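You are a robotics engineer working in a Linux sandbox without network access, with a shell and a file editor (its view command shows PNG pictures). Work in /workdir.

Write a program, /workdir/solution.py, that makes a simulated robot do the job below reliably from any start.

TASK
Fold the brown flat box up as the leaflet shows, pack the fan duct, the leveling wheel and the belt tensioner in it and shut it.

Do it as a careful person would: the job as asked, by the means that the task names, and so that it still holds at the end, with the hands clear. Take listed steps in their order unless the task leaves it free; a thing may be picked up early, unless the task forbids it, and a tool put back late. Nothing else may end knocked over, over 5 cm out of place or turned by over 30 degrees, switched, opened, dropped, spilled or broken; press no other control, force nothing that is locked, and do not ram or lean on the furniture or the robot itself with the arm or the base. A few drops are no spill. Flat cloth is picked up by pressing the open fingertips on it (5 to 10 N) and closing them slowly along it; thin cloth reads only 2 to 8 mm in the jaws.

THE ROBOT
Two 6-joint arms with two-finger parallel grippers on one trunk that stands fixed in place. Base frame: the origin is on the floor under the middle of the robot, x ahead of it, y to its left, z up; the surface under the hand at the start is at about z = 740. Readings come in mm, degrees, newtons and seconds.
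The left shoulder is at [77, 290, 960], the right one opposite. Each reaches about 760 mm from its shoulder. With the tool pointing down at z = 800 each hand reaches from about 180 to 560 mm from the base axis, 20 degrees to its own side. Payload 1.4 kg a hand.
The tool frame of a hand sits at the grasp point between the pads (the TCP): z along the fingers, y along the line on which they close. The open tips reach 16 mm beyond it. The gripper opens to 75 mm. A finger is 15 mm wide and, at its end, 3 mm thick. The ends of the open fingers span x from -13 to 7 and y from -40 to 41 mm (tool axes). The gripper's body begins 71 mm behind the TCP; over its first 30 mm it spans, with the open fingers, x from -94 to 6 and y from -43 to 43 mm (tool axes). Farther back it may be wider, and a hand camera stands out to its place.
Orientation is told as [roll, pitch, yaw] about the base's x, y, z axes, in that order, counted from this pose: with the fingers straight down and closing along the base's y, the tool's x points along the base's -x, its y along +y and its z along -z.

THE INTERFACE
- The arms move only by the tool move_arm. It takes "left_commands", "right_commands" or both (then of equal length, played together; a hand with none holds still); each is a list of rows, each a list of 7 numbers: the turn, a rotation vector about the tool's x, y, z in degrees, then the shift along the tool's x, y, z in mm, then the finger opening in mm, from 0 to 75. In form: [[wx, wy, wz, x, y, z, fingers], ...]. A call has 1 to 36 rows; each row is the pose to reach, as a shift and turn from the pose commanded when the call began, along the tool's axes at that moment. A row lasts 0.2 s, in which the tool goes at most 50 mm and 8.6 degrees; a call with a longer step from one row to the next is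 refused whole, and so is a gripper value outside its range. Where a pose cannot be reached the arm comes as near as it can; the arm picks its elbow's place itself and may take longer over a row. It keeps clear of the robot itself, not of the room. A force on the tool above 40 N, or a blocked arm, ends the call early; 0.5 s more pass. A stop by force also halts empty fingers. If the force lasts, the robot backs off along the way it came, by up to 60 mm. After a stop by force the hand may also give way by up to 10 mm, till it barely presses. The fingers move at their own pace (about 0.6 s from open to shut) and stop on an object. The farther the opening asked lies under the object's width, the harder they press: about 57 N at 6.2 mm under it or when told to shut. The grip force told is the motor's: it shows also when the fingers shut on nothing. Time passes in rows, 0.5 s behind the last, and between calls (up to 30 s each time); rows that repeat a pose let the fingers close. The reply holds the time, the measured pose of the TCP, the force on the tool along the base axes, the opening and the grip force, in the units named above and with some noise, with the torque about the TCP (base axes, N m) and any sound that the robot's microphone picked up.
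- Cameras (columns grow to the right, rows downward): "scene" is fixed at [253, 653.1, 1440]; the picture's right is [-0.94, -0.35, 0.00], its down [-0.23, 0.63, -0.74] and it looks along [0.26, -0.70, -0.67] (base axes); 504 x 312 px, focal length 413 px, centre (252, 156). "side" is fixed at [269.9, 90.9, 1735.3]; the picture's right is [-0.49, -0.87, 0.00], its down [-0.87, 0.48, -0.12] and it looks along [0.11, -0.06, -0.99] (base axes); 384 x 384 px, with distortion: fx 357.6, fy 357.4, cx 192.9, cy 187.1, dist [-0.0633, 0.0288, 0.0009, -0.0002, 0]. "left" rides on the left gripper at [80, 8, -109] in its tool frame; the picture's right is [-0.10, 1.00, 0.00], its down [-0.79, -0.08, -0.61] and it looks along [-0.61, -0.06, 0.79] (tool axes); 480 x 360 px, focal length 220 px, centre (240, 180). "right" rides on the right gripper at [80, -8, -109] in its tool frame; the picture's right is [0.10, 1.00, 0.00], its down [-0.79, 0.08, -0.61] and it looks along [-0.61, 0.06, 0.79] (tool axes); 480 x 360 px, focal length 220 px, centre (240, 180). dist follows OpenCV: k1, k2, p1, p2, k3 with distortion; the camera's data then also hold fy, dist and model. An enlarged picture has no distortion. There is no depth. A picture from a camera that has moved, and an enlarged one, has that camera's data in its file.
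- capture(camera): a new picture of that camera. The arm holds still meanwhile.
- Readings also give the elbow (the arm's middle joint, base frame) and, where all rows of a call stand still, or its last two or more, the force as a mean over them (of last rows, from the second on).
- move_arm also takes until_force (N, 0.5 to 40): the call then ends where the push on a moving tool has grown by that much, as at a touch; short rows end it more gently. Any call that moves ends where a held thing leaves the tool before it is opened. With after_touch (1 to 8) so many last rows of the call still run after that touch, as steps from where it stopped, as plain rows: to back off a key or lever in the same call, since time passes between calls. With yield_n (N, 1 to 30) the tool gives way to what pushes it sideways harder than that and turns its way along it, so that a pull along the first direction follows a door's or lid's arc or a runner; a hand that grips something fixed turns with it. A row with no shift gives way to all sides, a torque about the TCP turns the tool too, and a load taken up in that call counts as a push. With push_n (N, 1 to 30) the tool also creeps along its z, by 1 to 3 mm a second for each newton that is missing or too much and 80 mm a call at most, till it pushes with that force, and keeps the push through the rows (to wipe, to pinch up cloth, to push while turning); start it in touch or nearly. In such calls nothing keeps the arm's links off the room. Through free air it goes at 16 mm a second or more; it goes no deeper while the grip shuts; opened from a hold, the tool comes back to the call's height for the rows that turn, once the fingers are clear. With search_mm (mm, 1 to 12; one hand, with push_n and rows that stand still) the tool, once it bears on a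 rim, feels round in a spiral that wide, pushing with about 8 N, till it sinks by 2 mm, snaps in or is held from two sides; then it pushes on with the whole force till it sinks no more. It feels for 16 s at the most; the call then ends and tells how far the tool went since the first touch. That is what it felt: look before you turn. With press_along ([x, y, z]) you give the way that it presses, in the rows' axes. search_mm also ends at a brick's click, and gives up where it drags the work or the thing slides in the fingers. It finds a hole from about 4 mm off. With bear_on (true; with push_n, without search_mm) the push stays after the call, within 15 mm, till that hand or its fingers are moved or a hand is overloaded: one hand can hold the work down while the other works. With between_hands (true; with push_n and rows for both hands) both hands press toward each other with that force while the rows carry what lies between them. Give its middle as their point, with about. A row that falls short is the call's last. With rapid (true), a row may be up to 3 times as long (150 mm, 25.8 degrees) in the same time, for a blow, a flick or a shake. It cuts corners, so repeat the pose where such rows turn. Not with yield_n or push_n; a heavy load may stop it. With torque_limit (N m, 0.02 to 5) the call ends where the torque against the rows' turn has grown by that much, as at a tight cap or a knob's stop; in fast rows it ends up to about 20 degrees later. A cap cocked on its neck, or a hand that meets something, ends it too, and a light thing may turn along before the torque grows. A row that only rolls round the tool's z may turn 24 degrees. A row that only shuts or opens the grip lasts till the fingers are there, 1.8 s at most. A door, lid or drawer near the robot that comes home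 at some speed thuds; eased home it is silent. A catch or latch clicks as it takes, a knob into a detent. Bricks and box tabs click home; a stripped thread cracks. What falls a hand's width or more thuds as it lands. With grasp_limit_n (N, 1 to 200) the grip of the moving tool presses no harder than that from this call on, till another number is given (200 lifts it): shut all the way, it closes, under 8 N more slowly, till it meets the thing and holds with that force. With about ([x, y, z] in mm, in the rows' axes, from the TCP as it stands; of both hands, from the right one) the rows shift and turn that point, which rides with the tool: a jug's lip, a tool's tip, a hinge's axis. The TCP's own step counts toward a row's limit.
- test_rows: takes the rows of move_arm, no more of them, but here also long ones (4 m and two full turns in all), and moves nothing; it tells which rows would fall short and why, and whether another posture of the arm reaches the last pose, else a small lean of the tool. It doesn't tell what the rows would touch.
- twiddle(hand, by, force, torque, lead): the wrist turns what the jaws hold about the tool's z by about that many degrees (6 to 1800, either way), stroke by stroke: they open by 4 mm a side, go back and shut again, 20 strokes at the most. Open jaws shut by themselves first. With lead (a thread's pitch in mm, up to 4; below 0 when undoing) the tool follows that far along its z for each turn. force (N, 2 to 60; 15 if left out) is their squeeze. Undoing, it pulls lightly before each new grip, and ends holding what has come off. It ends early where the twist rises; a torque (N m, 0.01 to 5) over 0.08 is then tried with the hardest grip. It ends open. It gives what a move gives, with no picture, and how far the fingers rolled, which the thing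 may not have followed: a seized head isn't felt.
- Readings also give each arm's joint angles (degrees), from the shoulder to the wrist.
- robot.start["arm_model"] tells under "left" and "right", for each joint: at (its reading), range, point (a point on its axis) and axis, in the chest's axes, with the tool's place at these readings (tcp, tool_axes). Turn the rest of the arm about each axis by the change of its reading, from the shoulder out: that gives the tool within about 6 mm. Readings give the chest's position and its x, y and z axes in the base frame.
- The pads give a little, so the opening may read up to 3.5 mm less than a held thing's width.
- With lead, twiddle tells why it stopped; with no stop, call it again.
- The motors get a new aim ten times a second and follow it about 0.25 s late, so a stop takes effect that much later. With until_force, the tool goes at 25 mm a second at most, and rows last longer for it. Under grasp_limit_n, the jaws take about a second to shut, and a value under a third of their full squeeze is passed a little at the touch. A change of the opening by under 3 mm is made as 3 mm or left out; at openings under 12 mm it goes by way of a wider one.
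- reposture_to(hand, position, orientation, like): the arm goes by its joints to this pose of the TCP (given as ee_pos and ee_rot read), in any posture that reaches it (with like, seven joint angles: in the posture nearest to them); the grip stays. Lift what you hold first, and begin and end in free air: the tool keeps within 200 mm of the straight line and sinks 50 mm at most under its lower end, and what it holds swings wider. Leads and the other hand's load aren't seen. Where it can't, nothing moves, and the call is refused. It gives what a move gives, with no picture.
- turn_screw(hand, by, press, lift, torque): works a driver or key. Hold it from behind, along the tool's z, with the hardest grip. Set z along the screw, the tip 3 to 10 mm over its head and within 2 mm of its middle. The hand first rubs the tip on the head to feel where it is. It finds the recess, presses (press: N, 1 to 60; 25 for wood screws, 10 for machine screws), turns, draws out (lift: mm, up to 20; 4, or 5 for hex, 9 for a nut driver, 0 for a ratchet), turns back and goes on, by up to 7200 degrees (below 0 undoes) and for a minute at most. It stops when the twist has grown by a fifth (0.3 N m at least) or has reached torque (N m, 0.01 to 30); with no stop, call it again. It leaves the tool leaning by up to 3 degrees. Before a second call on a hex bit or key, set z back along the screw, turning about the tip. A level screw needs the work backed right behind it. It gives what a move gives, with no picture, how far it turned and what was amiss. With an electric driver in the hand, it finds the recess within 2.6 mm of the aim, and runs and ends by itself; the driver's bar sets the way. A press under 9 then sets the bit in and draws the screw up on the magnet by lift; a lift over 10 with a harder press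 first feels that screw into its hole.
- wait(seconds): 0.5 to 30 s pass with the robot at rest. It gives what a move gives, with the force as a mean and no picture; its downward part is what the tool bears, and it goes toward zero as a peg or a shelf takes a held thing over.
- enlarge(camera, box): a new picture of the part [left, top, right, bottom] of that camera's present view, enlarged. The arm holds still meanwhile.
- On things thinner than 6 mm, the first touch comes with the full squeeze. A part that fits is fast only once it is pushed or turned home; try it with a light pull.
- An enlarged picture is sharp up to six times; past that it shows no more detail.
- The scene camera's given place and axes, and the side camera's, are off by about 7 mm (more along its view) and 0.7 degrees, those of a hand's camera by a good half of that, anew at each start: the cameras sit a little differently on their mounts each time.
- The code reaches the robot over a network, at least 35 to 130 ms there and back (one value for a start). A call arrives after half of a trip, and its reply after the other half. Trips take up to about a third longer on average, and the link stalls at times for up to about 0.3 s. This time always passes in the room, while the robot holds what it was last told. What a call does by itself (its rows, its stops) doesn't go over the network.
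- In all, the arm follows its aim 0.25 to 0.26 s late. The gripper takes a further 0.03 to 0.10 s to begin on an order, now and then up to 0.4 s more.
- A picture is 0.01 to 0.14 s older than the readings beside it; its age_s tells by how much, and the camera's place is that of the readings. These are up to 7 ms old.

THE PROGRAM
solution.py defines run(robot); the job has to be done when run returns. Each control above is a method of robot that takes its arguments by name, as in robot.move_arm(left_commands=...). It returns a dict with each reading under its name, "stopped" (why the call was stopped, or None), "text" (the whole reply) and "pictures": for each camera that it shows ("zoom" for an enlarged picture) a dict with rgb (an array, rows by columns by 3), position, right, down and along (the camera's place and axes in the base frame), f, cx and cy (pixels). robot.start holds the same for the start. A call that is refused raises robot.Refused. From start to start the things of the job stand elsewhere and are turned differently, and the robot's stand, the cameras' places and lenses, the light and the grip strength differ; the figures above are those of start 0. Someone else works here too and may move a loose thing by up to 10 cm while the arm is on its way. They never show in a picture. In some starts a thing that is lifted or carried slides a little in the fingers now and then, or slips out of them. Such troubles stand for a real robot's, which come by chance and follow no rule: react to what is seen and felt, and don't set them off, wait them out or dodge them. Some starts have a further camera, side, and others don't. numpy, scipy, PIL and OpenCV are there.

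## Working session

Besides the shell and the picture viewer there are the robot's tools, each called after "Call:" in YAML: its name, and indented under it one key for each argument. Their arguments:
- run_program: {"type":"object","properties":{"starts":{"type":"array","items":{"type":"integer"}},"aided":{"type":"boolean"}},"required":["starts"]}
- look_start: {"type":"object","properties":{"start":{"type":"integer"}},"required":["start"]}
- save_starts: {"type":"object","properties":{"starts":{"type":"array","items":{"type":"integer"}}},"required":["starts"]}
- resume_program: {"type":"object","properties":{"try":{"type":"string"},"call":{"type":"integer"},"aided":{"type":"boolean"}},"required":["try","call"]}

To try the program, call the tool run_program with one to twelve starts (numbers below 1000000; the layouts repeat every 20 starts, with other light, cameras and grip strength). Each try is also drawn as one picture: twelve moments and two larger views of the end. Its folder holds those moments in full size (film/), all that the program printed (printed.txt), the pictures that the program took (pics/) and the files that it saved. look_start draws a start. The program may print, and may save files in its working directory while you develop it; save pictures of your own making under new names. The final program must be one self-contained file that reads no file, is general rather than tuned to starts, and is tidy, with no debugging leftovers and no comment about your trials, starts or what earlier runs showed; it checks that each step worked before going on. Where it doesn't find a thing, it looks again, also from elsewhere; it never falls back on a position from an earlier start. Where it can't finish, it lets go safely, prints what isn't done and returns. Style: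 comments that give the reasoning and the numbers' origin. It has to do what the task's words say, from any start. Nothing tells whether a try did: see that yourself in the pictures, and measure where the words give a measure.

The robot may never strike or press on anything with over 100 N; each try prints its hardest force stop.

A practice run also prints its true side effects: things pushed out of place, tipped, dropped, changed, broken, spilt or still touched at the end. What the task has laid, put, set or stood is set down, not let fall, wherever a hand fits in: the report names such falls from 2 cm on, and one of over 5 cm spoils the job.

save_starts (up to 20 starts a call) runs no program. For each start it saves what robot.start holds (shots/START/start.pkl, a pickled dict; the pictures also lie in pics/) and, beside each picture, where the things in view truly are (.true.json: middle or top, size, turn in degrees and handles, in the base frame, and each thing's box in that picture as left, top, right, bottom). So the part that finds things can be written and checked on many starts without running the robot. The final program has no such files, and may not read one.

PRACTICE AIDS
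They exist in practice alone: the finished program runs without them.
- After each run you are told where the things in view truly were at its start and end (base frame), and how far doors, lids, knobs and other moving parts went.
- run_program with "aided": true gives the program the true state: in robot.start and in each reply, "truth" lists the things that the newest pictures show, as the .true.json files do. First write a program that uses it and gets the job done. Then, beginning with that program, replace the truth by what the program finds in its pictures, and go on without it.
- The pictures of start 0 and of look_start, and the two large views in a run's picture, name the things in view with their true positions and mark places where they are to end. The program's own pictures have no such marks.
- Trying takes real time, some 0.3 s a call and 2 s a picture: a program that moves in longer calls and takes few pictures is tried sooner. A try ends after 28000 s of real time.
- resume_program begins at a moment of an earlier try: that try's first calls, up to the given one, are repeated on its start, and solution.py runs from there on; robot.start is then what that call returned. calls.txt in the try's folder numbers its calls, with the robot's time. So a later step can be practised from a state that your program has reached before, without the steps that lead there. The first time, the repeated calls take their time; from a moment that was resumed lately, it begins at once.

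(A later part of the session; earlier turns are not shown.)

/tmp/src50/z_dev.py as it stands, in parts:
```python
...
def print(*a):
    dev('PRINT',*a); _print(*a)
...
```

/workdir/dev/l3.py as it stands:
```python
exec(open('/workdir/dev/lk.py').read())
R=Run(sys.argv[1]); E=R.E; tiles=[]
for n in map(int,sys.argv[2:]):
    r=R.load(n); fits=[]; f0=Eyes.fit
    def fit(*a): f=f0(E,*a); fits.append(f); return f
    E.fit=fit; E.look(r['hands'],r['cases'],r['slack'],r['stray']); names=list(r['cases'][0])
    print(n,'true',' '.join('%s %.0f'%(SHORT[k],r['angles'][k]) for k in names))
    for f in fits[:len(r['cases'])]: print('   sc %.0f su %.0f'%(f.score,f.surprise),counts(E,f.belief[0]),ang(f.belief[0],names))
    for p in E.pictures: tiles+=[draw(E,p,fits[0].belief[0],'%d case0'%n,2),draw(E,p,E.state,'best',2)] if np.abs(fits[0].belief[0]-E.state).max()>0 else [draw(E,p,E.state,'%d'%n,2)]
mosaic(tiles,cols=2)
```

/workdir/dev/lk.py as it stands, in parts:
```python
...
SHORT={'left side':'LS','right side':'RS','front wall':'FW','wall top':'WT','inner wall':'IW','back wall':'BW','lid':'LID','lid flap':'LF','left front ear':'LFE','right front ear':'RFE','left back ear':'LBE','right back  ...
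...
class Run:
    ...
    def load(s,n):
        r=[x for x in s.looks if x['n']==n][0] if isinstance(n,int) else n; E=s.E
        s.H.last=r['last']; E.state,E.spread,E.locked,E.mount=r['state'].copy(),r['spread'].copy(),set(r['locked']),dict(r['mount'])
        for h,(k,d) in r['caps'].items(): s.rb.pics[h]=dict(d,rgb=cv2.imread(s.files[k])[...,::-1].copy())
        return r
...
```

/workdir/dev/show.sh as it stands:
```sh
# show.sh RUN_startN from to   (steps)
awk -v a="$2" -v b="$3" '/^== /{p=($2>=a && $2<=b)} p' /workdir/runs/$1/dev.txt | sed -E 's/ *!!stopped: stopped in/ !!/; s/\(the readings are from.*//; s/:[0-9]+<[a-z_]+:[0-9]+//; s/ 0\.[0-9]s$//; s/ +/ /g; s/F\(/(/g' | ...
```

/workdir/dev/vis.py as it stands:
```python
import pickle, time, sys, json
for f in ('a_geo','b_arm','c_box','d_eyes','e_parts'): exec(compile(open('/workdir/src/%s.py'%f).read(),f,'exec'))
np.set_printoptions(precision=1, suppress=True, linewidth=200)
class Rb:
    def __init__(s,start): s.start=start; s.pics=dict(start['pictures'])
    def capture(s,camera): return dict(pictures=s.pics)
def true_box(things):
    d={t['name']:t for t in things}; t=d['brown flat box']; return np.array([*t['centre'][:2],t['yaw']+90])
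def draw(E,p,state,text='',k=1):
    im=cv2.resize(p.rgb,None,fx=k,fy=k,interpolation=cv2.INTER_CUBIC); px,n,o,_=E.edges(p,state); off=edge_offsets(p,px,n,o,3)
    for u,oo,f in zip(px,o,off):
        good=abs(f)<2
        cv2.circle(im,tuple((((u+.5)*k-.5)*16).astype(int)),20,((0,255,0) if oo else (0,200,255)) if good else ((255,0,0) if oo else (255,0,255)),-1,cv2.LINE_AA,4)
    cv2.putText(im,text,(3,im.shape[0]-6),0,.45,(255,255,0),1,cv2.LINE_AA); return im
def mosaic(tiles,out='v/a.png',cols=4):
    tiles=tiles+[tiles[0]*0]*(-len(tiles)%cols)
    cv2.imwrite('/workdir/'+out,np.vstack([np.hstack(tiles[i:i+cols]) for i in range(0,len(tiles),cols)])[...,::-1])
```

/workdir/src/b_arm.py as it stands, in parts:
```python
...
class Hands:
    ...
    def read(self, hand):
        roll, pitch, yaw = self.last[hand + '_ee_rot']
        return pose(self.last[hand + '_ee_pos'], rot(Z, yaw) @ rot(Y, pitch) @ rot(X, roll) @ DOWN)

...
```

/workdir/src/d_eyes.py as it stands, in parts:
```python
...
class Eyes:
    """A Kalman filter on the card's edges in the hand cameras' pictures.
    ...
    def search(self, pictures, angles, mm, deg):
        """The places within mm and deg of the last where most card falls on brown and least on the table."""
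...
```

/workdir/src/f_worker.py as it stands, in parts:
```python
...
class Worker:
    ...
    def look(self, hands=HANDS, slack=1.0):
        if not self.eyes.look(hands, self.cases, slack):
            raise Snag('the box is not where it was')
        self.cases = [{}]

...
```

Call:
run_program:
  starts: [2,11,12,13]
  aided: true

```text
start 2: the program ran to its end; ended at 530 s after 283 calls; force stops 0; side effects: none; picture: runs/055_start2/film.png
truly, at the start (base frame, mm): brown flat box middle [417.0, 220.0, 741.0], turned -79.0 degrees; fan duct middle [458.0, -70.0, 753.0], turned -61.0 degrees; brown flat box inside top [419.0, 220.0, 743.0], turned -79.0 degrees; leveling wheel middle [532.0, -38.0, 753.0], turned -67.0 degrees; belt tensioner middle [605.0, -7.0, 753.0], turned -75.0 degrees; folded green t-shirt middle [380.0, -528.0, 750.0], turned -1.0 degrees; brown flat box inner wall middle [282.0, 193.0, 741.0], turned to 0.0 degrees (shut 90.0, open 0.0); brown flat box wall top middle [306.0, 198.0, 741.0], turned to -0.0 degrees (shut 90.0, open 0.0); brown flat box front wall middle [331.0, 202.0, 741.0], turned to -0.0 degrees (shut 90.0, open 0.0); brown flat box right front ear middle [349.0, 101.0, 741.0], turned to -0.0 degrees (shut 90.0, open 0.0); brown flat box left front ear middle [308.0, 303.0, 741.0], turned to -0.0 degrees (shut 90.0, open 0.0); brown flat box right side middle [437.0, 118.0, 741.0], turned to 0.0 degrees (shut 90.0, open 0.0); brown flat box left side middle [397.0, 321.0, 741.0], turned to 0.0 degrees (shut 90.0, open 0.0); brown flat box back wall middle [504.0, 237.0, 741.0], turned to -0.0 degrees (shut 90.0, open 0.0); brown flat box right back ear middle [523.0, 136.0,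 741.0], turned to 0.0 degrees (shut 90.0, open 0.0); brown flat box left back ear middle [483.0, 338.0, 741.0], turned to 0.0 degrees (shut 90.0, open 0.0)
truly, at the end (base frame, mm): brown flat box middle [464.0, 243.0, 741.0], turned 174.0 degrees; fan duct middle [458.0, -70.0, 753.0], turned -61.0 degrees; brown flat box inside top [464.0, 242.0, 743.0], turned 174.0 degrees; leveling wheel middle [532.0, -38.0, 753.0], turned -67.0 degrees; belt tensioner middle [605.0, -7.0, 753.0], turned -75.0 degrees; brown flat box lid flap middle [445.0, 44.0, 866.0], turned to -5.4 degrees (shut 90.0, open 0.0); brown flat box right front ear middle [416.0, 312.0, 763.0], turned to 89.5 degrees (shut 90.0, open 0.0); brown flat box wall top middle [470.0, 307.0, 785.0], turned to 86.2 degrees (shut 90.0, open 0.0); brown flat box right side middle [383.0, 251.0, 763.0], turned to 89.4 degrees (shut 90.0, open 0.0); brown flat box front wall middle [471.0, 310.0, 763.0], turned to 89.3 degrees (shut 90.0, open 0.0); brown flat box inner wall middle [470.0, 303.0, 764.0], turned to 92.8 degrees (shut 90.0, open 0.0); brown flat box right lid wing middle [357.0, 107.0, 813.0], turned to -0.7 degrees (shut 90.0, open 0.0); spares tray middle [532.0, -38.0, 744.0], turned -67.0 degrees; brown flat box lid middle [450.0, 100.0, 811.0], turned to 10.5 degrees (shut 90.0, open 0.0); brown flat box right back ear middle [358.0, 173.0, 763.0], turned to -43.9 degrees (shut 90.0, open 0.0); brown flat box left front ear middle [525.0, 301.0, 763.0], turned to 89.5 degrees (shut 90.0, open 0.0)
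truly, parts that move: brown flat box inner wall turns from 90 (shut) to 0 (open) degrees: 0 at the start, -9.4 to 107.9 on the way, 92.8 at the end; brown flat box wall top turns from 90 (shut) to 0 (open) degrees: -0 at the start, -1.1 to 97.1 on the way, 86.2 at the end; brown flat box front wall turns from 90 (shut) to 0 (open) degrees: -0 at the start, -0.1 to 95.6 on the way, 89.3 at the end; brown flat box right front ear turns from 90 (shut) to 0 (open) degrees: -0 at the start, -20.2 to 140.3 on the way, 89.5 at the end; brown flat box left front ear turns from 90 (shut) to 0 (open) degrees: -0 at the start, -14.5 to 137.3 on the way, 89.5 at the end; brown flat box right side turns from 90 (shut) to 0 (open) degrees: 0 at the start, 0 to 143.2 on the way, 89.4 at the end; brown flat box left side turns from 90 (shut) to 0 (open) degrees: 0 at the start, 0 to 141.3 on the way, 89.2 at the end; brown flat box back wall turns from 90 (shut) to 0 (open) degrees: -0 at the start, -0.1 to 79.5 on the way, 35.4 at the end
fold the right side up: not yet
fold the right wing in: the box is not where it was
fold the right wing in: the box is not where it was
fold the right wing in: the box is not where it was
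fold the right wing in: the box is not where it was
fold the right wing in: the box is not where it was
Not done: could not fold the right wing in.

start 11: the program ran to its end; ended at 911 s after 473 calls; force stops 0; side effects: none; picture: runs/055_start11/film.png
truly, at the start (base frame, mm): brown flat box middle [392.0, 201.0, 741.0], turned -86.0 degrees; fan duct middle [371.0, -8.0, 753.0], turned -80.0 degrees; brown flat box inside top [393.0, 201.0, 743.0], turned -86.0 degrees; leveling wheel middle [450.0, -3.0, 753.0], turned -86.0 degrees; belt tensioner middle [530.0, 3.0, 753.0], turned -94.0 degrees; brown flat box front wall middle [303.0, 195.0, 741.0], turned to -0.0 degrees (shut 90.0, open 0.0); brown flat box wall top middle [279.0, 193.0, 741.0], turned to -0.0 degrees (shut 90.0, open 0.0); brown flat box inner wall middle [254.0, 192.0, 741.0], turned to 0.0 degrees (shut 90.0, open 0.0); brown flat box left front ear middle [295.0, 298.0, 741.0], turned to -0.0 degrees (shut 90.0, open 0.0); brown flat box left side middle [385.0, 304.0, 741.0], turned to 0.0 degrees (shut 90.0, open 0.0); brown flat box right front ear middle [308.0, 92.0, 741.0], turned to -0.0 degrees (shut 90.0, open 0.0); brown flat box right side middle [398.0, 98.0, 741.0], turned to 0.0 degrees (shut 90.0, open 0.0); brown flat box back wall middle [480.0, 206.0, 741.0], turned to -0.0 degrees (shut 90.0, open 0.0); spares tray middle [450.0, -3.0, 744.0], turned -86.0 degrees; brown flat box left back ear middle [472.0, 309.0, 741.0], turned to 0.0 degrees (shut 90.0, open 0.0); brown flat box right back ear middle [486.0, 104.0, 741.0], turned to 0.0 degrees (shut 90.0, open 0.0)
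truly, at the end (base frame, mm): brown flat box middle [365.0, 175.0, 741.0], turned 16.0 degrees; fan duct middle [324.0, 185.0, 752.0], turned 17.0 degrees; brown flat box inside top [364.0, 176.0, 743.0], turned 16.0 degrees; leveling wheel middle [393.0, 209.0, 752.0], turned -50.0 degrees; belt tensioner middle [369.0, 152.0, 752.0], turned 17.0 degrees; brown flat box back wall middle [346.0, 239.0, 763.0], turned to 87.3 degrees (shut 90.0, open 0.0); brown flat box left back ear middle [292.0, 219.0, 763.0], turned to 89.3 degrees (shut 90.0, open 0.0); brown flat box right back ear middle [402.0, 252.0, 763.0], turned to 89.3 degrees (shut 90.0, open 0.0); spares tray middle [450.0, -3.0, 744.0], turned -86.0 degrees; brown flat box lid middle [363.0, 181.0, 781.0], turned to 95.8 degrees (shut 90.0, open 0.0); brown flat box left front ear middle [330.0, 98.0, 763.0], turned to 89.5 degrees (shut 90.0, open 0.0); brown flat box left lid wing middle [291.0, 158.0, 765.0], turned to 94.3 degrees (shut 90.0, open 0.0); brown flat box wall top middle [383.0, 114.0, 784.0], turned to 94.7 degrees (shut 90.0, open 0.0); brown flat box right lid wing middle [436.0, 201.0, 765.0], turned to 92.7 degrees (shut 90.0, open 0.0); brown flat box left side middle [286.0, 151.0, 763.0], turned to 89.8 degrees (shut 90.0, open 0.0); brown flat box right side middle [443.0, 198.0, 763.0], turned to 89.8 degrees (shut 90.0, open 0.0)
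truly, parts that move: brown flat box front wall turns from 90 (shut) to 0 (open) degrees: -0 at the start, -0.1 to 98.8 on the way, 89.4 at the end; brown flat box wall top turns from 90 (shut) to 0 (open) degrees: -0 at the start, -9.6 to 98.7 on the way, 94.7 at the end; brown flat box inner wall turns from 90 (shut) to 0 (open) degrees: 0 at the start, -10.9 to 109.1 on the way, 84.4 at the end; brown flat box left front ear turns from 90 (shut) to 0 (open) degrees: -0 at the start, -10.7 to 140.9 on the way, 89.5 at the end; brown flat box left side turns from 90 (shut) to 0 (open) degrees: 0 at the start, -0.1 to 139.5 on the way, 89.8 at the end; brown flat box right front ear turns from 90 (shut) to 0 (open) degrees: -0 at the start, -17.2 to 145 on the way, 89.5 at the end; brown flat box right side turns from 90 (shut) to 0 (open) degrees: 0 at the start, -0.1 to 142.2 on the way, 89.8 at the end; brown flat box back wall turns from 90 (shut) to 0 (open) degrees: -0 at the start, -0 to 87.7 on the way, 87.3 at the end
lock the front wall: not yet
lock the front wall: the box is not where it was
lock the front wall: the box is not where it was
fold the flap in: stopped in row 15 (right hand): the arm was blocked (hand on something outside); the commanded pose is now the measured one
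shut the lid: not yet
The box is folded, packed and shut.

start 12: the program ran to its end; ended at 571 s after 302 calls; force stops 0; side effects: none; picture: runs/055_start12/film.png
truly, at the start (base frame, mm): brown flat box middle [404.0, 107.0, 741.0], turned -117.0 degrees; fan duct middle [384.0, -174.0, 753.0], turned -92.0 degrees; brown flat box inside top [406.0, 106.0, 743.0], turned -117.0 degrees; leveling wheel middle [463.0, -185.0, 753.0], turned -98.0 degrees; belt tensioner middle [542.0, -197.0, 753.0], turned -106.0 degrees; brown flat box right front ear middle [277.0, 56.0, 741.0], turned to -0.0 degrees (shut 90.0, open 0.0); brown flat box front wall middle [326.0, 147.0, 741.0], turned to -0.0 degrees (shut 90.0, open 0.0); brown flat box wall top middle [304.0, 158.0, 741.0], turned to -0.0 degrees (shut 90.0, open 0.0); brown flat box inner wall middle [282.0, 170.0, 741.0], turned to 0.0 degrees (shut 90.0, open 0.0); brown flat box right side middle [357.0, 15.0, 741.0], turned to 0.0 degrees (shut 90.0, open 0.0); brown flat box left front ear middle [371.0, 240.0, 741.0], turned to -0.0 degrees (shut 90.0, open 0.0); brown flat box right back ear middle [436.0, -25.0, 741.0], turned to 0.0 degrees (shut 90.0, open 0.0); brown flat box back wall middle [483.0, 67.0, 741.0], turned to -0.0 degrees (shut 90.0, open 0.0); brown flat box left side middle [452.0, 199.0, 741.0], turned to 0.0 degrees (shut 90.0, open 0.0); spares tray middle [463.0, -185.0, 744.0], turned -98.0 degrees; brown flat box left back ear middle [529.0, 158.0, 741.0], turned to 0.0 degrees (shut 90.0, open 0.0)
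truly, at the end (base frame, mm): brown flat box middle [371.0, 134.0, 741.0], turned 18.0 degrees; fan duct middle [331.0, 147.0, 752.0], turned 19.0 degrees; brown flat box inside top [371.0, 136.0, 743.0], turned 18.0 degrees; leveling wheel middle [396.0, 167.0, 752.0], turned -37.0 degrees; belt tensioner middle [375.0, 119.0, 752.0], turned 17.0 degrees; spares tray middle [463.0, -185.0, 744.0], turned -98.0 degrees; brown flat box left front ear middle [339.0, 57.0, 763.0], turned to 89.5 degrees (shut 90.0, open 0.0); brown flat box wall top middle [391.0, 74.0, 784.0], turned to 94.1 degrees (shut 90.0, open 0.0); brown flat box back wall middle [350.0, 198.0, 763.0], turned to 87.3 degrees (shut 90.0, open 0.0); brown flat box front wall middle [392.0, 70.0, 763.0], turned to 89.4 degrees (shut 90.0, open 0.0); brown flat box right back ear middle [406.0, 212.0, 762.0], turned to 89.4 degrees (shut 90.0, open 0.0); brown flat box inner wall middle [390.0, 77.0, 763.0], turned to 85.0 degrees (shut 90.0, open 0.0); brown flat box left back ear middle [297.0, 177.0, 763.0], turned to 89.3 degrees (shut 90.0, open 0.0); brown flat box lid flap middle [388.0, 81.0, 761.0], turned to 83.9 degrees (shut 90.0, open 0.0); brown flat box left side middle [294.0, 109.0, 763.0], turned to 89.7 degrees (shut 90.0, open 0.0); brown flat box left lid wing middle [298.0, 115.0, 765.0], turned to 95.8 degrees (shut 90.0, open 0.0)
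truly, parts that move: brown flat box right front ear turns from 90 (shut) to 0 (open) degrees: -0 at the start, -14.5 to 145.4 on the way, 89.6 at the end; brown flat box front wall turns from 90 (shut) to 0 (open) degrees: -0 at the start, -0 to 94.4 on the way, 89.4 at the end; brown flat box wall top turns from 90 (shut) to 0 (open) degrees: -0 at the start, -0 to 97.5 on the way, 94.1 at the end; brown flat box inner wall turns from 90 (shut) to 0 (open) degrees: 0 at the start, -9.1 to 108.8 on the way, 85 at the end; brown flat box right side turns from 90 (shut) to 0 (open) degrees: 0 at the start, -0.1 to 141.3 on the way, 91.2 at the end; brown flat box left front ear turns from 90 (shut) to 0 (open) degrees: -0 at the start, -10.3 to 142.7 on the way, 89.5 at the end; brown flat box right back ear turns from 90 (shut) to 0 (open) degrees: 0 at the start, -14.5 to 146.8 on the way, 89.4 at the end; brown flat box back wall turns from 90 (shut) to 0 (open) degrees: -0 at the start, -3.3 to 89.7 on the way, 87.3 at the end
fold the right back ear in: not yet
The box is folded, packed and shut.

start 13: the program ran to its end; ended at 606 s after 295 calls; force stops 0; side effects: none; picture: runs/055_start13/film.png
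truly, at the start (base frame, mm): brown flat box middle [328.0, 144.0, 741.0], turned -58.0 degrees; fan duct middle [364.0, -107.0, 753.0], turned -103.0 degrees; brown flat box inside top [329.0, 145.0, 743.0], turned -58.0 degrees; leveling wheel middle [440.0, -133.0, 753.0], turned -109.0 degrees; belt tensioner middle [515.0, -159.0, 753.0], turned -117.0 degrees; spares tray middle [440.0, -133.0, 744.0], turned -109.0 degrees; brown flat box right front ear middle [306.0, 9.0, 741.0], turned to -0.0 degrees (shut 90.0, open 0.0); brown flat box front wall middle [253.0, 97.0, 741.0], turned to -0.0 degrees (shut 90.0, open 0.0); brown flat box right side middle [383.0, 57.0, 741.0], turned to 0.0 degrees (shut 90.0, open 0.0); brown flat box wall top middle [232.0, 84.0, 741.0], turned to -0.0 degrees (shut 90.0, open 0.0); brown flat box left side middle [273.0, 232.0, 741.0], turned to 0.0 degrees (shut 90.0, open 0.0); brown flat box back wall middle [403.0, 191.0, 741.0], turned to -0.0 degrees (shut 90.0, open 0.0); brown flat box left front ear middle [197.0, 184.0, 741.0], turned to -0.0 degrees (shut 90.0, open 0.0); brown flat box inner wall middle [211.0, 71.0, 741.0], turned to 0.0 degrees (shut 90.0, open 0.0); brown flat box left back ear middle [347.0, 278.0, 741.0], turned to 0.0 degrees (shut 90.0, open 0.0); brown flat box right back ear middle [457.0, 104.0, 741.0], turned to 0.0 degrees (shut 90.0, open 0.0)
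truly, at the end (base frame, mm): brown flat box middle [375.0, 138.0, 741.0], turned 18.0 degrees; fan duct middle [335.0, 149.0, 752.0], turned 18.0 degrees; brown flat box inside top [374.0, 140.0, 743.0], turned 18.0 degrees; leveling wheel middle [401.0, 174.0, 752.0], turned -55.0 degrees; belt tensioner middle [382.0, 121.0, 752.0], turned 18.0 degrees; spares tray middle [440.0, -133.0, 744.0], turned -109.0 degrees; brown flat box left front ear middle [342.0, 61.0, 763.0], turned to 89.5 degrees (shut 90.0, open 0.0); brown flat box wall top middle [394.0, 78.0, 784.0], turned to 91.6 degrees (shut 90.0, open 0.0); brown flat box back wall middle [354.0, 203.0, 763.0], turned to 87.3 degrees (shut 90.0, open 0.0); brown flat box right back ear middle [410.0, 216.0, 763.0], turned to 89.4 degrees (shut 90.0, open 0.0); brown flat box front wall middle [395.0, 75.0, 763.0], turned to 89.3 degrees (shut 90.0, open 0.0); brown flat box left back ear middle [301.0, 181.0, 763.0], turned to 89.3 degrees (shut 90.0, open 0.0); brown flat box inner wall middle [393.0, 82.0, 763.0], turned to 87.5 degrees (shut 90.0, open 0.0); brown flat box lid flap middle [392.0, 86.0, 761.0], turned to 84.0 degrees (shut 90.0, open 0.0); brown flat box left side middle [297.0, 113.0, 763.0], turned to 89.7 degrees (shut 90.0, open 0.0); brown flat box lid middle [373.0, 145.0, 781.0], turned to 95.5 degrees (shut 90.0, open 0.0)
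truly, parts that move: brown flat box right front ear turns from 90 (shut) to 0 (open) degrees: -0 at the start, -17.7 to 143.3 on the way, 89.5 at the end; brown flat box front wall turns from 90 (shut) to 0 (open) degrees: -0 at the start, -0 to 94.4 on the way, 89.3 at the end; brown flat box right side turns from 90 (shut) to 0 (open) degrees: 0 at the start, -0.1 to 142.3 on the way, 90 at the end; brown flat box wall top turns from 90 (shut) to 0 (open) degrees: -0 at the start, -0 to 97.6 on the way, 91.6 at the end; brown flat box left side turns from 90 (shut) to 0 (open) degrees: 0 at the start, 0 to 139.6 on the way, 89.7 at the end; brown flat box back wall turns from 90 (shut) to 0 (open) degrees: -0 at the start, -0 to 89.5 on the way, 87.3 at the end; brown flat box left front ear turns from 90 (shut) to 0 (open) degrees: -0 at the start, -10.9 to 137.8 on the way, 89.5 at the end; brown flat box inner wall turns from 90 (shut) to 0 (open) degrees: 0 at the start, -9.8 to 107.8 on the way, 87.5 at the end
fold the left wing in: not yet
The box is folded, packed and shut.
```

```bash
cd /workdir; sh dev/show.sh 055_start2 2 2 170; sh dev/show.sh 055_start2 4 4 170; grep -n "RBE" runs/055_start2/dev.txt | sed -E 's/ +/ /g' | cut -c1-170 | tail -n +8 | head -24;  sh dev/show.sh 055_start2 11 13 170 | head -40
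```

```text
== 2 fold the right side up (call 29)
 30 50 travel L(1 16 72) g0 (1 0 -1) R(-1 -139 67) g0 (1 1 -0) 
 32 LOOK lr [sc 186 n 232 sh 0.83 su 1] at(331 168 4) err(3 3 0)
 33 54 side_up:1153 L(1 16 2) g0 (0 4 23) R(0 -123 5) g0 (-1 -4 1) | RS 6
 34 56 steer R(-0 -114 29) g0 (-4 -12 2) | RS 37
 35 58 steer R(-1 -120 10) g0 (3 -10 2) | box(328 165 4 0) RS 7
 36 59 steer R(-2 -119 5) g0 (7 -11 8) | RS 1
 37 60 steer R(-2 -120 4) g0 (1 -17 11) 
 38 64 side_up:1158 L(1 17 2) g0 (1 4 23) R(-2 -119 4) g0 (0 -17 11) 
 39 66 side_up:1159 L(1 18 1) g0 (0 1 23) R(-1 -115 65) g0 (-0 0 -1) | RS 12
 40 68 side_up:1161 L(-1 14 68) g0 (3 -1 -2) | box(327 164 4 0)
 42 LOOK lr [sc 188 n 227 sh 0.85 su 1] at(331 168 4) err(4 4 0) RS 11/12 RFE -0/0 RBE 0/1
 43 70 travel L(-1 114 75) g50 (-2 -0 0) R(-0 -96 72) g0 (-2 -1 1) 
 45 LOOK rl [sc 229 n 262 sh 0.89 su 1] at(330 169 4) err(4 4 0)
 46 74 start_side L(1 113 6) g50 (1 -0 6) R(-0 -98 2) g0 (-3 -2 25) | box(327 164 4 2) RS 2
 47 76 start_side L(2 90 8) g51 (2 10 6) R(-1 -96 3) g0 (1 -4 25) | box(327 164 4 0) LS 21 RS 0
 48 81 start_side L(2 -3 163) g51 (-5 6 -3) | box(329 134 4 51) RS 51 LS 32 BW 18 FW 8
 49 84 start_side R(-1 -96 3) g0 (1 -6 23) | box(329 134 4 52) LS 29 RW 8
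 50 87 start_side L(-1 115 60) g50 (-2 -2 -1) | box(327 161 4 18) RS 18 LS 16 BW 6 FW 3 RW 2
 51 89 start_side L(-1 115 74) g50 (0 -0 -2) R(-1 -96 67) g0 (-2 -1 -2) | box(326 164 5 0) RS 20 FW 1
 53 LOOK lr [sc 197 n 243 sh 0.84 su 3] at(328 168 5) err(3 4 0) LS 14/16 RS 16/20 RW 7/2
PRINT fold the right side up: not yet
 54 92 travel L(1 17 71) g0 (1 1 0) R(0 -140 67) g0 (2 1 0) 
 56 LOOK lr [sc 168 n 227 sh 0.80 su 2] at(328 167 5) err(2 3 0)
 57 96 side_up:1153 L(-0 17 1) g0 (0 2 22) R(-0 -121 8) g0 (-1 -3 0) 
 58 98 steer R(0 -84 38) g0 (1 -3 1) | RS 89 BW 3
 59 100 steer R(0 -58 29) g0 (2 -1 4) | RS 136 RBE -4 RFE -4
 60 101 steer R(0 -57 25) g0 (1 -3 9) | RS 141 RBE -12 RFE -12
 61 102 steer R(0 -56 24) g0 (0 -3 10) | RS 143 RBE -18 RFE -18
 62 106 side_up:1158 L(-0 17 1) g0 (0 4 21) R(0 -56 23) g0 (-1 -4 11) | RBE -20 RFE -20
 63 108 side_up:1159 L(-0 18 0) g0 (2 1 22) R(-0 -117 65) g0 (3 2 -2) | RS 84 RBE -7 RFE -7
 64 110 side_up:1161 L(-1 14 70) g0 (3 -1 -2) 
 66 LOOK lr [sc 178 n 222 sh 0.81 su 3] at(329 167 5) err(3 2 0) RS 84/83 RFE -7/-7 RBE -4/-7
== 4 fold the right back ear in (call 79)
 80 134 travel R(-27 -331 187) g75 (4 2 1) 
 82 136 travel L(-1 96 77) g40 (-0 1 -1) 
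 83 LOOK l [sc 191 n 184 sh 0.93 su 1] at(329 167 5) err(3 3 0)
 84 138 take L(0 86 26) g2 (-0 -1 0) | box(326 165 5 0)
 85 142 slide L(-39 13 26) g2 (0 0 1) | box(373 164 83 0) LS 79
 86 144 release L(0 99 88) g30 (-1 -2 -2) 
 87 LOOK l [sc 183 n 187 sh 0.89 su 1] at(375 168 84) err(4 -2 1)
 88 147 travel L(86 -100 76) g0 (-2 5 1) R(-48 13 71) g0 (-5 5 1) 
 90 LOOK rl [sc 273 n 293 sh 0.89 su 4] at(375 169 84) err(5 -1 1)
 91 151 ear_in:1195 L(85 -101 21) g0 (-0 -0 0) R(-51 16 1) g0 (-0 -1 14) 
 92 153 steer L(88 -73 23) g0 (2 -7 0) | box(372 165 84 0) RBE 5 BW -0 RS 108
 93 155 steer L(55 -66 29) g0 (1 -5 -0) | RBE -1 RS 124
 94 156 steer L(40 -71 26) g0 (3 -6 0) | box(372 166 84 0) RS 120 BW 2
 95 159 ear_in:1198 L(40 -71 26) g0 (1 -2 1) R(-51 16 1) g0 (-3 1 15) 
 96 161 ear_in:1199 L(49 -51 72) g0 (1 -0 -1) R(-49 15 66) g0 (3 -3 -2) | box(369 167 87 0) RS 84
 98 LOOK lr [sc 232 n 256 sh 0.90 su 9] at(373 171 87) err(4 -3 0) RS 85/84 RBE 85/-2
85: 92 153 steer:859<ear_in:1197 L(88 -73 23) g0 F(2 -7 0) | box(372 165 84 0) RBE 5 BW -0 RS 108
86: 93 155 steer:859<ear_in:1197 L(55 -66 29) g0 F(1 -5 -0) | RBE -1 RS 124
90: 98 LOOK lr [sc 232 n 256 sh 0.90 su 9] at(373 171 87) err(4 -3 0) RS 85/84 RBE 85/-2 0.5s
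103:112 LOOK lr [sc 115 n 217 sh 0.67 su 5] [sc 123 n 218 sh 0.67 su 4] at(374 170 87) err(3 -5 0) RBE 85/-2 1.2s
110:120 LOOK lr [sc 171 n 213 sh 0.81 su 2] at(372 171 87) err(4 -3 0) RS 79/74 RFE 83/80 RBE 85/-2 0.3s
113:123 LOOK lr [sc 189 n 248 sh 0.77 su 2] at(372 171 87) err(4 -3 0) RBE 85/-2 0.1s
120:131 LOOK lr [sc 130 n 165 sh 0.80 su 1] at(372 172 87) err(5 -3 0) LS 73/72 LFE 83/78 RBE 85/-2 0.3s
123:134 LOOK lr [sc 159 n 214 sh 0.80 su 1] at(372 171 87) err(4 -2 0) LFE 83/78 RBE 85/-2 0.2s
131:143 LOOK lr [sc 170 n 222 sh 0.80 su 4] at(371 171 87) err(4 -1 0) FW 2/-0 WT 30/47 IW 15/1 RBE 85/-2 0.4s
134:146 LOOK lr [sc 208 n 238 sh 0.84 su 1] at(371 171 87) err(4 -2 0) WT 30/47 IW 15/1 RBE 85/-2 0.1s
141:154 LOOK lr [sc 268 n 267 sh 0.90 su 2] at(370 170 87) err(3 -2 1) FW 44/44 WT 18/25 IW 8/2 LS 73/72 LFE 81/78 RS 76/73 RFE 80/80 RBE 85/-2 0.4s
151:165 LOOK lr [sc 246 n 255 sh 0.87 su 4] at(360 155 84) err(4 -1 0) WT 16/25 IW 10/2 RBE 85/-2 0.1s
178:193 LOOK lr [sc 224 n 252 sh 0.88 su 4] at(360 149 84) err(4 -3 1) FW 90/89 WT 85/81 IW 94/98 LS 89/89 LFE 87/90 RS 84/89 RFE 85/90 RBE 85/-2 0.3s
181:196 LOOK l [sc 114 n 115 sh 1.00 su 2] at(359 149 84) err(3 -2 1) RBE 85/-2 0.1s
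186:201 LOOK l [sc 95 n 97 sh 0.98 su 0] at(359 150 84) err(3 -2 1) FW 88/89 WT 82/88 IW 94/91 LS 88/89 LFE 90/90 RS 88/89 RFE 90/90 RBE 85/-2 0.1s
189:204 LOOK l [sc 83 n 98 sh 0.83 su 1] at(360 150 84) err(4 -3 1) RBE 85/-2 0.1s
192:207 358 back_wall_up:1358 L(74 -5 136) g9 F(-1 0 4) | box(363 211 88 82) BW 79 LID 13 RBE -78
194:209 367 back_wall_up:1362 L(-61 -1 14) g9 F(1 2 1) | box(355 145 89 2) IW 94 BW 37 RBE -44
196:211 LOOK l [sc 106 n 106 sh 0.91 su 1] at(357 147 89) err(2 -2 0) BW 37/36 LID 8/12 RBE 85/-44 0.1s
199:214 LOOK l [sc 123 n 119 sh 0.93 su 1] at(357 148 89) err(3 -2 0) RBE 85/-44 0.1s
203:218 LOOK r [sc 116 n 162 sh 0.78 su 5] at(422 265 242) err(-4 -4 2) RBE 85/-44 0.1s
208:223 LOOK r [sc 72 n 170 sh 0.64 su 2] [sc 73 n 170 sh 0.65 su 2] at(425 263 242) err(-5 1 1) BW 32/37 LID 11/10 LF -2/-6 LW 91/94 RBE 85/-44 1.1s
212:226 LOOK r FAILED [sc -39 n 52 sh 0.41 su 1] [sc -9 n 60 sh 0.45 su 1] at(454 251 265) err(-1 0 1) BW 32/37 RBE 85/-44 RW 4/-1 0.5s
218:232 LOOK lr [sc 405 n 418 sh 0.95 su 15] at(455 254 264) err(-5 1 0) RBE 85/-44 0.1s
== 11 fold the back wall up (call 201)
203 350 travel L(-63 14 67) g40 (-3 -2 0) 
204 LOOK l [sc 83 n 98 sh 0.83 su 1] at(360 150 84) err(4 -3 1) RBE 85/-2
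205 352 take L(-61 -1 14) g9 (1 0 0) | box(359 150 83 2)
206 354 slide L(-70 -4 14) g9 (2 2 -0) | box(354 142 89 1)
207 358 back_wall_up:1358 L(74 -5 136) g9 (-1 0 4) | box(363 211 88 82) BW 79 LID 13 RBE -78
208 363 back_wall_up:1359 L(74 -4 136) g9 (-0 -1 3) | box(362 211 88 82)
209 367 back_wall_up:1362 L(-61 -1 14) g9 (1 2 1) | box(355 145 89 2) IW 94 BW 37 RBE -44
210 369 release L(-60 18 75) g30 (0 1 -2) | box(355 145 89 0)
211 LOOK l [sc 106 n 106 sh 0.91 su 1] at(357 147 89) err(2 -2 0) BW 37/36 LID 8/12 RBE 85/-44
== 12 fold the left wing in (call 211)
213 372 travel L(-20 -82 70) g38 (-3 -6 -1) | RW -1
214 LOOK l [sc 123 n 119 sh 0.93 su 1] at(357 148 89) err(3 -2 0) RBE 85/-44
215 375 take L(-18 -82 16) g2 (-1 0 1) | box(356 146 88 0)
216 382 slide L(172 -2 20) g2 (1 -2 1) | box(423 260 -120 4)
217 385 travel R(203 119 134) g45 (1 -1 1) 
218 LOOK r [sc 116 n 162 sh 0.78 su 5] at(422 265 242) err(-4 -4 2) RBE 85/-44
219 388 wing_in:1391 R(170 104 90) g2 (2 -0 -0) | LID 9
220 395 twist R(158 57 102) g2 (-5 0 -3) | box(425 260 -117 3) LW 161 LF -17 LID 12
221 400 twist L(-16 -78 19) g2 (1 1 -0) R(158 57 102) g2 (-3 -1 -1) 
222 405 twist R(175 75 165) g28 (-3 1 -2) | box(422 259 -119 3) LF -6 LW 94 LID 10
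223 LOOK r [sc 72 n 170 sh 0.64 su 2] [sc 73 n 170 sh 0.65 su 2] at(425 263 242) err(-5 1 1) BW 32/37 LID 11/10 LF -2/-6 LW 91/94 RBE 85/-44 1.1s
== 13 fold the right wing in (call 223)
224 408 slide L(10 -52 19) g2 (-1 0 1) | box(453 250 -96 3)
225 413 travel R(208 -116 129) g46 (1 0 1) | box(454 250 -96 3)
226 LOOK r FAILED [sc -39 n 52 sh 0.41 su 1] [sc -9 n 60 sh 0.45 su 1] at(454 251 265) err(-1 0 1) BW 32/37 RBE 85/-44 RW 4/-1
PRINT fold the right wing in: the box is not where it was
227 415 let_go:900 L(-18 -80 71) g22 (-1 3 -2) | box(454 249 -96 0)
228 417 let_go:900 R(243 -127 168) g66 (-2 3 -4) 
229 422 travel R(424 -86 190) g75 (0 -1 -1) 
230 426 travel L(5 -74 222) g75 (-1 5 2) 
232 LOOK lr [sc 405 n 418 sh 0.95 su 15] at(455 254 264) err(-5 1 0) RBE 85/-44
234 429 travel L(-20 -78 73) g40 (1 2 -0) 
235 LOOK l [sc 129 n 125 sh 0.95 su 1] at(456 255 264) err(-6 1 0) RBE 85/-44
236 432 take L(-23 -77 19) g2 (0 -0 -0) | box(459 247 -97 0)
237 433 slide L(-17 -80 19) g2 (-0 2 0) | box(457 246 -95 0)
238 439 travel R(202 -117 137) g46 (-2 1 1) 
239 LOOK r FAILED [sc -14 n 58 sh 0.46 su 1] [sc -15 n 58 sh 0.46 su 1] at(459 254 265) err(-8 1 0) RBE 85/-44
PRINT fold the right wing in: the box is not where it was
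240 440 let_go:900 L(-17 -83 70) g22 (1 -1 -2) | box(457 245 -95 0)
```

```bash
cd /workdir && sh dev/show.sh 055_start12 4 4 170 | tail -n +9; python3 dev/l3.py 055_start2 98; python3 -c "
import cv2; a=cv2.imread('/workdir/v/a.png'); cv2.imwrite('/workdir/v/a.png',cv2.resize(a,None,fx=.6,fy=.6,interpolation=cv2.INTER_AREA))"
```

```text
 84 132 travel L(87 -100 76) g0 (-0 3 -1) R(-49 15 69) g0 (-2 1 1) 
 86 LOOK rl [sc 250 n 264 sh 0.92 su 2] at(369 161 84) err(5 -1 0)
 87 136 ear_in:1195 L(85 -101 19) g0 (-0 1 0) R(-52 16 -2) g0 (0 -1 15) 
 88 138 steer L(90 -73 21) g0 (2 -6 -0) | RBE 18 BW -0 RS 97
 89 140 steer L(68 -75 30) g0 (6 -5 1) | box(367 156 84 1) RS 106 BW -3 LID 2
 90 141 steer L(58 -85 32) g0 (8 -2 3) | box(369 153 82 1) RS 103
 91 144 ear_in:1198 L(58 -85 32) g0 (8 -2 3) R(-54 17 -1) g0 (-1 -1 16) 
 92 147 ear_in:1199 L(51 -50 73) g0 (1 0 -1) R(-49 17 67) g0 (-1 -1 -2) | box(365 154 84 0) RBE 6 RS 82 BW 0 LID -0
 94 LOOK lr [sc 227 n 237 sh 0.94 su 2] at(367 159 84) err(5 -2 -0) RS 84/82 RBE 9/6
PRINT fold the right back ear in: not yet
 95 149 travel L(85 -100 77) g0 (-1 7 0) R(-49 14 68) g0 (1 -1 0) 
 97 LOOK rl [sc 297 n 300 sh 0.94 su 1] at(367 159 84) err(5 -2 -0)
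 98 153 ear_in:1195 L(84 -101 21) g0 (1 -1 1) R(-52 18 -2) g0 (-2 1 15) 
 99 155 steer L(90 -68 21) g0 (2 -5 0) | RBE 30 RS 94
100 156 steer L(49 -47 22) g0 (2 -3 -2) | RBE 121 RS 78
101 157 steer L(37 -64 22) g0 (1 -0 -2) | RBE 147 RS 72
102 161 ear_in:1198 L(37 -64 22) g0 (-0 -0 -2) R(-51 18 -2) g0 (-1 -1 14) 
103 163 ear_in:1199 L(50 -50 72) g0 (-0 -0 -1) R(-48 15 67) g0 (3 -2 -2) | RBE 84
105 LOOK lr [sc 234 n 236 sh 0.94 su 3] at(367 160 84) err(6 -1 -0) RS 74/72 RBE 84/84
98 true RBE -2 RS 84
   sc 232 su 9 [256  27  18  16] RBE 85 RS 85
   sc 234 su 9 [256  24  16  14] RBE 50 RS 85
   sc 233 su 9 [255  25  16   9] RBE 10 RS 85
```

View /workdir/v/a.png

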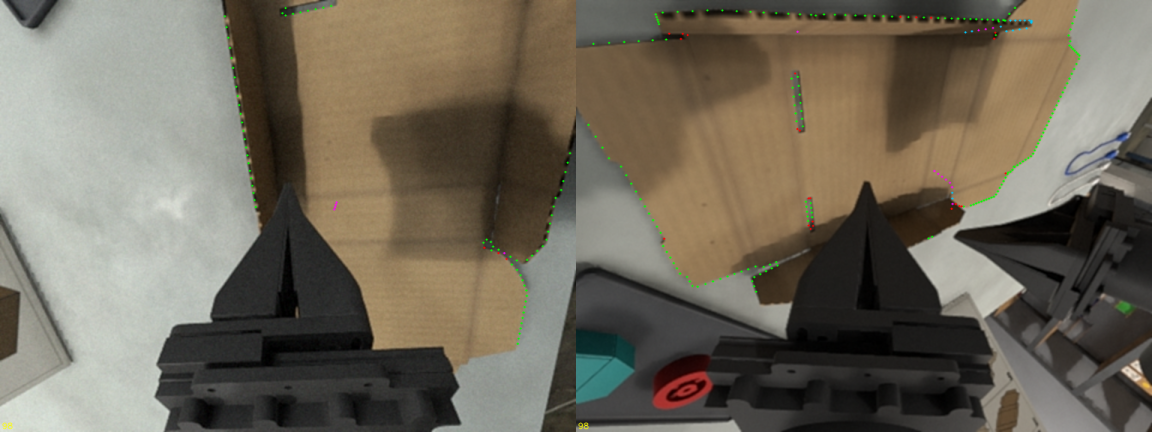

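```bash
cd /workdir && cat > dev/mg.py <<'E'
"""margins of the case decisions: for each look with cases, flaws of each case relative to the best"""
exec(open('/workdir/dev/lk.py').read())
from multiprocessing import Pool
def one(name):
    R=Run(name); E=R.E; out=[]
    for r in R.looks:
        if len(r['cases'])<2: continue
        R.load(r); fits=[]; f0=Eyes.fit
        def fit(*a): f=f0(E,*a); fits.append(f); return f
        E.fit=fit; E.look(r['hands'],r['cases'],r['slack'],r['stray']); names=list(r['cases'][0]); k=names[0]
        fl=[f.flaws for f in fits[:len(r['cases'])]]
        key=' '.join(SHORT[n] for n in names[:3])+' %d'%r['cases'][0][k]
        out.append((key,'%s:%d true %.0f got %.0f: '%(name[:3]+name[9:].rjust(3,'_'),r['n'],r['angles'].get(k,-99),E.state[E.ANGLE[k]])+' '.join('%.0f@%.0f'%(a-min(fl),f.belief[0][E.ANGLE[k]]) for a,f in zip(fl,fits))))
    return out
rows={}
for out in Pool(6).map(one,[d.split('/')[-1] for a in sys.argv[2:] for d in sorted(glob.glob('/workdir/runs/%s*'%a))]):
    for k,v in out: rows.setdefault(k,[]).append(v)
for k,v in rows.items():
    if re.search(sys.argv[1],k): print(k); [print('    ',x) for x in v]
E
nproc; python3 dev/mg.py '^(RBE|LBE|RFE|LFE|LW|RW|LF|BW)' 055 053_start0
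```

```text
2
RBE RS 84
     055_11:85 true 85 got 85: 0@85 7@50 5@9
     055_12:94 true 6 got 9: 8@85 5@50 0@9
     055_12:105 true 84 got 84: 0@84 11@50 8@11
     055_13:85 true 84 got 84: 0@84 12@50 9@11
     055__2:98 true -2 got 85: 4@85 1@50 0@10
     053__0:72 true 86 got 86: 0@86 9@50 6@9
LBE LS 84
     055_11:96 true 88 got 88: 0@88 14@50 19@10
     055_12:116 true 87 got 87: 0@87 15@50 19@10
     055_13:96 true 87 got 86: 0@86 15@50 14@8
     055__2:109 true 88 got 87: 0@87 13@50 17@10
     053__0:83 true 86 got 85: 0@85 12@50 16@10
RFE RS 84
     055_11:107 true 82 got 83: 0@83 38@50 34@10
     055_12:127 true 83 got 83: 0@83 33@51 34@10
     055_13:107 true 82 got 82: 0@82 29@65 33@10
     055__2:120 true 80 got 83: 0@83 17@61 26@10
     053__0:94 true 84 got 84: 0@84 40@50 39@10
LFE LS 84
     055_11:118 true 80 got 82: 0@82 20@51 28@19
     055_12:138 true 81 got 83: 0@83 20@50 22@17
     055_13:118 true 78 got 83: 0@83 16@51 21@17
     055__2:131 true 78 got 83: 0@83 21@50 28@20
     053__0:105 true 79 got 83: 0@83 18@51 28@22
BW LID 36
     055_11:325 true 38 got 37: 0@37 7@34
     055_12:202 true 36 got 37: 0@37 3@33
     055_13:187 true 37 got 37: 0@37 5@33
     055__2:211 true 36 got 37: 0@37 5@34
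     053__0:165 true 37 got 37: 0@37 5@34
LW BW LID 90
     055_11:339 true 94 got 88: 0@88 35@79 40@10
     055_12:216 true 97 got 91: 0@91 10@84 40@10
     055_13:201 true 1 got 2: 18@83 19@77 0@2
     055_13:209 true 94 got 91: 0@91 46@68 39@10
     055__2:223 true 94 got 91: 0@91 35@56 37@10
     053__0:179 true 95 got 91: 0@91 9@61 40@10
RW BW LID 90
     055_11:347 true 93 got 84: 0@84 13@55 14@10
     055_12:224 true 92 got 87: 0@87 30@55 30@10
     055_13:217 true 92 got 92: 0@92 34@55 30@10
     053__0:189 true 93 got 89: 0@89 32@55 31@10
LF BW LID 62
     055_11:363 true -5 got 4: 58@39 5@20 0@4
     055_11:382 true 65 got 62: 0@62 5@61 71@12
     055_12:241 true 66 got 63: 0@63 35@55 70@7
     055_13:234 true 66 got 64: 0@64 37@58 75@13
     053__0:206 true 66 got 63: 0@63 23@58 70@10
BW LID LF 88
     055_11:446 true 87 got 87: 38@89 0@87 168@90 76@62 34@48
     055_11:470 true 87 got 83: 46@89 0@83 179@90 85@62 40@48
     055_12:299 true 87 got 87: 21@88 0@87 157@91 61@62 3@48
     055_13:292 true 87 got 85: 36@89 0@85 187@93 85@62 28@48
     053__0:262 true 87 got 88: 34@88 0@88 151@90 81@62 22@48
```

```bash
cd /workdir && sh dev/show.sh 055_start11 10 10 150 | grep -v "^[0-9 ]* let_go" | head -90
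```

```text
== 10 lock the front wall (call 141)
142 242 travel R(-411 -16 193) g75 (4 -4 1) 
144 245 travel L(0 107 77) g40 (2 -2 0) 
145 LOOK l [sc 173 n 177 sh 0.94 su 2] at(368 240 82) err(0 -1 0)
146 249 take L(1 90 24) g2 (0 -1 0) | box(366 240 82 0)
147 250 slide L(-54 93 25) g2 (0 1 1) | box(357 191 84 0)
148 253 release L(0 111 84) g30 (1 -1 -4) 
149 LOOK l [sc 189 n 188 sh 0.94 su 0] at(359 190 84) err(-1 -2 -0)
150 256 travel L(25 26 70) g0 (-1 4 0) R(-151 -1 82) g0 (1 -2 1) 
152 LOOK lr [sc 323 n 316 sh 0.88 su 4] at(358 190 84) err(-1 -1 0)
153 261 front_over L(26 24 3) g0 (3 -0 23) R(-137 2 37) g0 (-1 1 0) | box(356 191 84 0)
154 263 steer R(-77 -1 85) g0 (-5 3 -1) | box(356 190 84 0) WT 9 FW 81 RFE 86 LFE 86
155 264 steer R(-64 -0 79) g0 (-10 6 -0) | WT 12 FW 90 RFE 92 LFE 91
156 266 steer R(-46 0 69) g10 (-3 -0 3) | IW 9 WT 34 FW 97 RFE 111 LFE 111
157 268 steer R(-58 -3 55) g46 (1 -1 7) | WT 44 IW 12 RFE 121 LFE 121
158 270 steer R(-61 -1 48) g58 (-3 1 9) | WT 51 FW 99 LS 72 RFE 128 LFE 128 RS 72
159 271 steer R(-51 0 50) g36 (-4 1 14) | WT 57 IW 14 LS 76 RFE 130 LFE 130 RS 76
160 274 front_over R(-48 1 52) g30 (-5 -1 15) 
161 275 front_over R(-47 0 53) g30 (-4 -1 12) | WT 60 RFE 132 LFE 132
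162 277 front_over R(-46 -1 54) g17 (1 -1 10) | IW 8 WT 64
163 278 front_over R(-44 -2 54) g0 (0 -0 9) | FW 96 LS 78 RFE 129 LFE 130 RS 78
164 280 front_over R(-44 -2 54) g0 (-0 -0 13) 
165 282 front_over R(-45 -2 52) g0 (-2 1 18) | WT 66
166 284 front_over R(-45 -1 51) g0 (-3 2 20) | RFE 131 LFE 131
167 286 front_over R(-44 -0 51) g0 (-3 1 24) 
168 289 front_over R(-38 -3 55) g14 (-1 0 7) | WT 72 LS 81 RS 81
169 290 front_over R(-45 -2 53) g0 (1 -1 6) | FW 94 RFE 128 LFE 129
170 292 front_over R(-45 -2 53) g0 (-0 0 10) 
171 294 front_over R(-46 -2 51) g0 (-1 -0 15) 
172 296 front_over R(-46 -1 50) g0 (-3 1 21) 
173 298 front_over R(-46 -0 50) g0 (-3 0 23) | WT 74 RFE 130
174 301 front_over R(-39 -3 54) g16 (-0 2 6) | WT 78 FW 91 LS 84 RFE 127 RS 84
175 303 front_over R(-46 -2 53) g0 (-0 -1 6) | RFE 124 LFE 126
176 305 front_over R(-46 -2 52) g0 (-0 1 11) 
177 307 front_over R(-47 -2 51) g0 (-1 -1 15) 
178 309 front_over R(-47 -1 50) g0 (-4 3 21) 
179 310 front_over R(-47 -0 49) g0 (-4 1 23) 
180 312 front_over R(-37 -2 51) g19 (-0 1 9) | WT 88 LS 92 RFE 101 RS 90
181 314 front_over L(24 25 68) g0 (-0 -1 -1) R(-65 2 78) g30 (1 -1 -0) | box(356 190 84 1) IW 2 WT 50 FW 60 LFE 82 RFE 84 LS 80 RS 83
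183 LOOK lr [sc 159 n 192 sh 0.78 su 7] at(357 189 84) err(-1 -2 0) FW 61/60 WT 33/50 IW 20/2 LS 80/80 LFE 82/82 RS 76/83 RFE 82/84
PRINT lock the front wall: not yet
184 318 travel L(25 26 69) g0 (0 -0 -0) R(-150 -0 82) g0 (1 -0 1) | box(356 191 84 0) FW 56
186 LOOK lr [sc 278 n 299 sh 0.83 su 9] at(358 189 84) err(-2 -2 0) WT 35/49 IW 19/2 RFE 77/83
187 322 front_over L(25 24 3) g0 (4 -1 22) R(-106 0 51) g0 (-1 1 0) 
188 324 steer R(-55 -1 75) g0 (-6 3 1) | box(356 190 84 0) FW 77 RFE 87 LFE 86
189 326 steer R(-51 -1 66) g0 (-8 6 2) | WT 65 LFE 88
190 328 steer R(-82 -1 34) g45 (-3 -0 5) | IW 4 WT 99 FW 13 RFE 82 LFE 80
191 329 steer R(-86 8 8) g58 (-7 5 1) | FW 27 WT 51 IW 1
192 331 steer R(-72 5 21) g36 (6 -8 0) | FW 56
193 333 front_over R(-79 4 6) g31 (-2 -0 6) | FW 47 WT 56
194 335 front_over R(-78 4 7) g31 (-5 0 2) 
195 337 front_over R(-75 1 13) g16 (2 -0 -0) | FW 66 WT 44 IW -2 LFE 83 LS 78 RS 80
196 338 front_over R(-69 -1 18) g2 (-11 8 1) | FW 85 WT 10 IW -5 RFE 88 LFE 88
197 340 front_over R(-70 -1 18) g2 (-1 0 6) 
198 342 front_over R(-70 -1 17) g3 (-1 1 10) 
199 344 front_over R(-71 -0 16) g3 (0 0 14) 
200 345 front_over R(-72 -1 16) g3 (-1 2 17) 
201 349 front_over R(-73 0 17) g16 (-2 0 -0) | FW 68 WT 27 IW -1 RFE 84 LFE 83
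202 350 front_over R(-69 0 19) g2 (-1 0 -0) | FW 85 WT 8 IW -5 RFE 88 LFE 88 RS 78
203 352 front_over R(-70 -0 18) g2 (1 -1 4) 
204 354 front_over R(-71 0 17) g3 (-1 1 9) 
205 356 front_over R(-71 -0 16) g3 (-2 1 15) 
206 358 front_over R(-72 -0 16) g3 (-3 3 16) | WT 10
207 361 front_over R(-74 0 17) g16 (1 -0 -1) | box(356 189 84 0) FW 68 WT 26 IW -1 RFE 84 LFE 83
208 362 front_over R(-70 -0 20) g2 (1 -1 0) | FW 85 WT 8 IW -4 RFE 88 LFE 88 LS 76
209 364 front_over R(-70 -1 19) g2 (-1 0 4) | box(355 189 84 0)
210 366 front_over R(-71 -0 18) g3 (-3 1 9) 
211 368 front_over R(-72 0 16) g3 (-2 1 15) | WT 11
212 370 front_over R(-72 0 16) g3 (-0 1 17) 
213 372 front_over R(-75 1 15) g20 (-3 1 3) | FW 64 WT 28 IW -0 RFE 82 LFE 81
214 374 front_over L(24 27 69) g0 (0 -0 -2) R(-67 -0 81) g30 (1 -1 0) | box(358 204 84 6) WT 31 FW 49 BW 6
216 LOOK lr FAILED [sc -2 n 130 sh 0.49 su 12] [sc 0 n 133 sh 0.49 su 6] at(358 189 84) err(-15 -1 0) FW 57/49 WT 35/31 IW 19/-0 LS 81/75 LFE 81/80 RS
PRINT lock the front wall: the box is not where it was
219 382 travel R(-359 -11 195) g73 (3 -3 1) 
220 384 travel L(-0 39 226) g75 (2 5 -3) 
222 LOOK lr [sc 375 n 379 sh 0.94 su 9] at(359 198 84) err(-6 -1 0) FW 46/43 WT 17/31 IW 12/-0 LS 75/75 LFE 83/80 RS 80/78 RFE 73/82
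223 386 travel L(26 24 71) g0 (-0 -1 1) R(-151 -1 84) g0 (0 -2 2) 
225 LOOK lr [sc 333 n 322 sh 0.91 su 6] at(358 201 84) err(-3 -1 0) WT 12/31 IW 16/-0 RFE 72/82
226 390 front_over L(26 25 4) g0 (3 -0 23) R(-139 0 37) g0 (-0 1 -0) 
227 393 steer R(-71 -1 89) g0 (-5 4 -1) | WT 40 FW 49
228 394 steer R(-56 -0 74) g0 (-8 5 0) | WT 37 FW 43
229 396 steer R(-50 3 59) g10 (-0 -1 1) 
230 398 steer R(-80 4 30) g45 (-2 1 1) | WT 30 FW 24
231 399 steer R(-78 0 27) g58 (8 -6 -1) | box(357 204 84 0) FW 17
232 401 steer R(-65 1 25) g35 (-2 1 -0) | FW 31
233 403 front_over R(-68 1 8) g33 (0 -2 6) | box(357 203 84 0) FW -0
234 405 front_over R(-66 1 8) g33 (-0 -0 3) 
235 406 front_over R(-64 -2 13) g16 (1 -1 -0) | FW 15
236 408 front_over R(-63 -3 17) g0 (-0 2 0) 
237 410 front_over R(-70 1 8) g0 (-2 1 4) | RFE 78 RS 86
```

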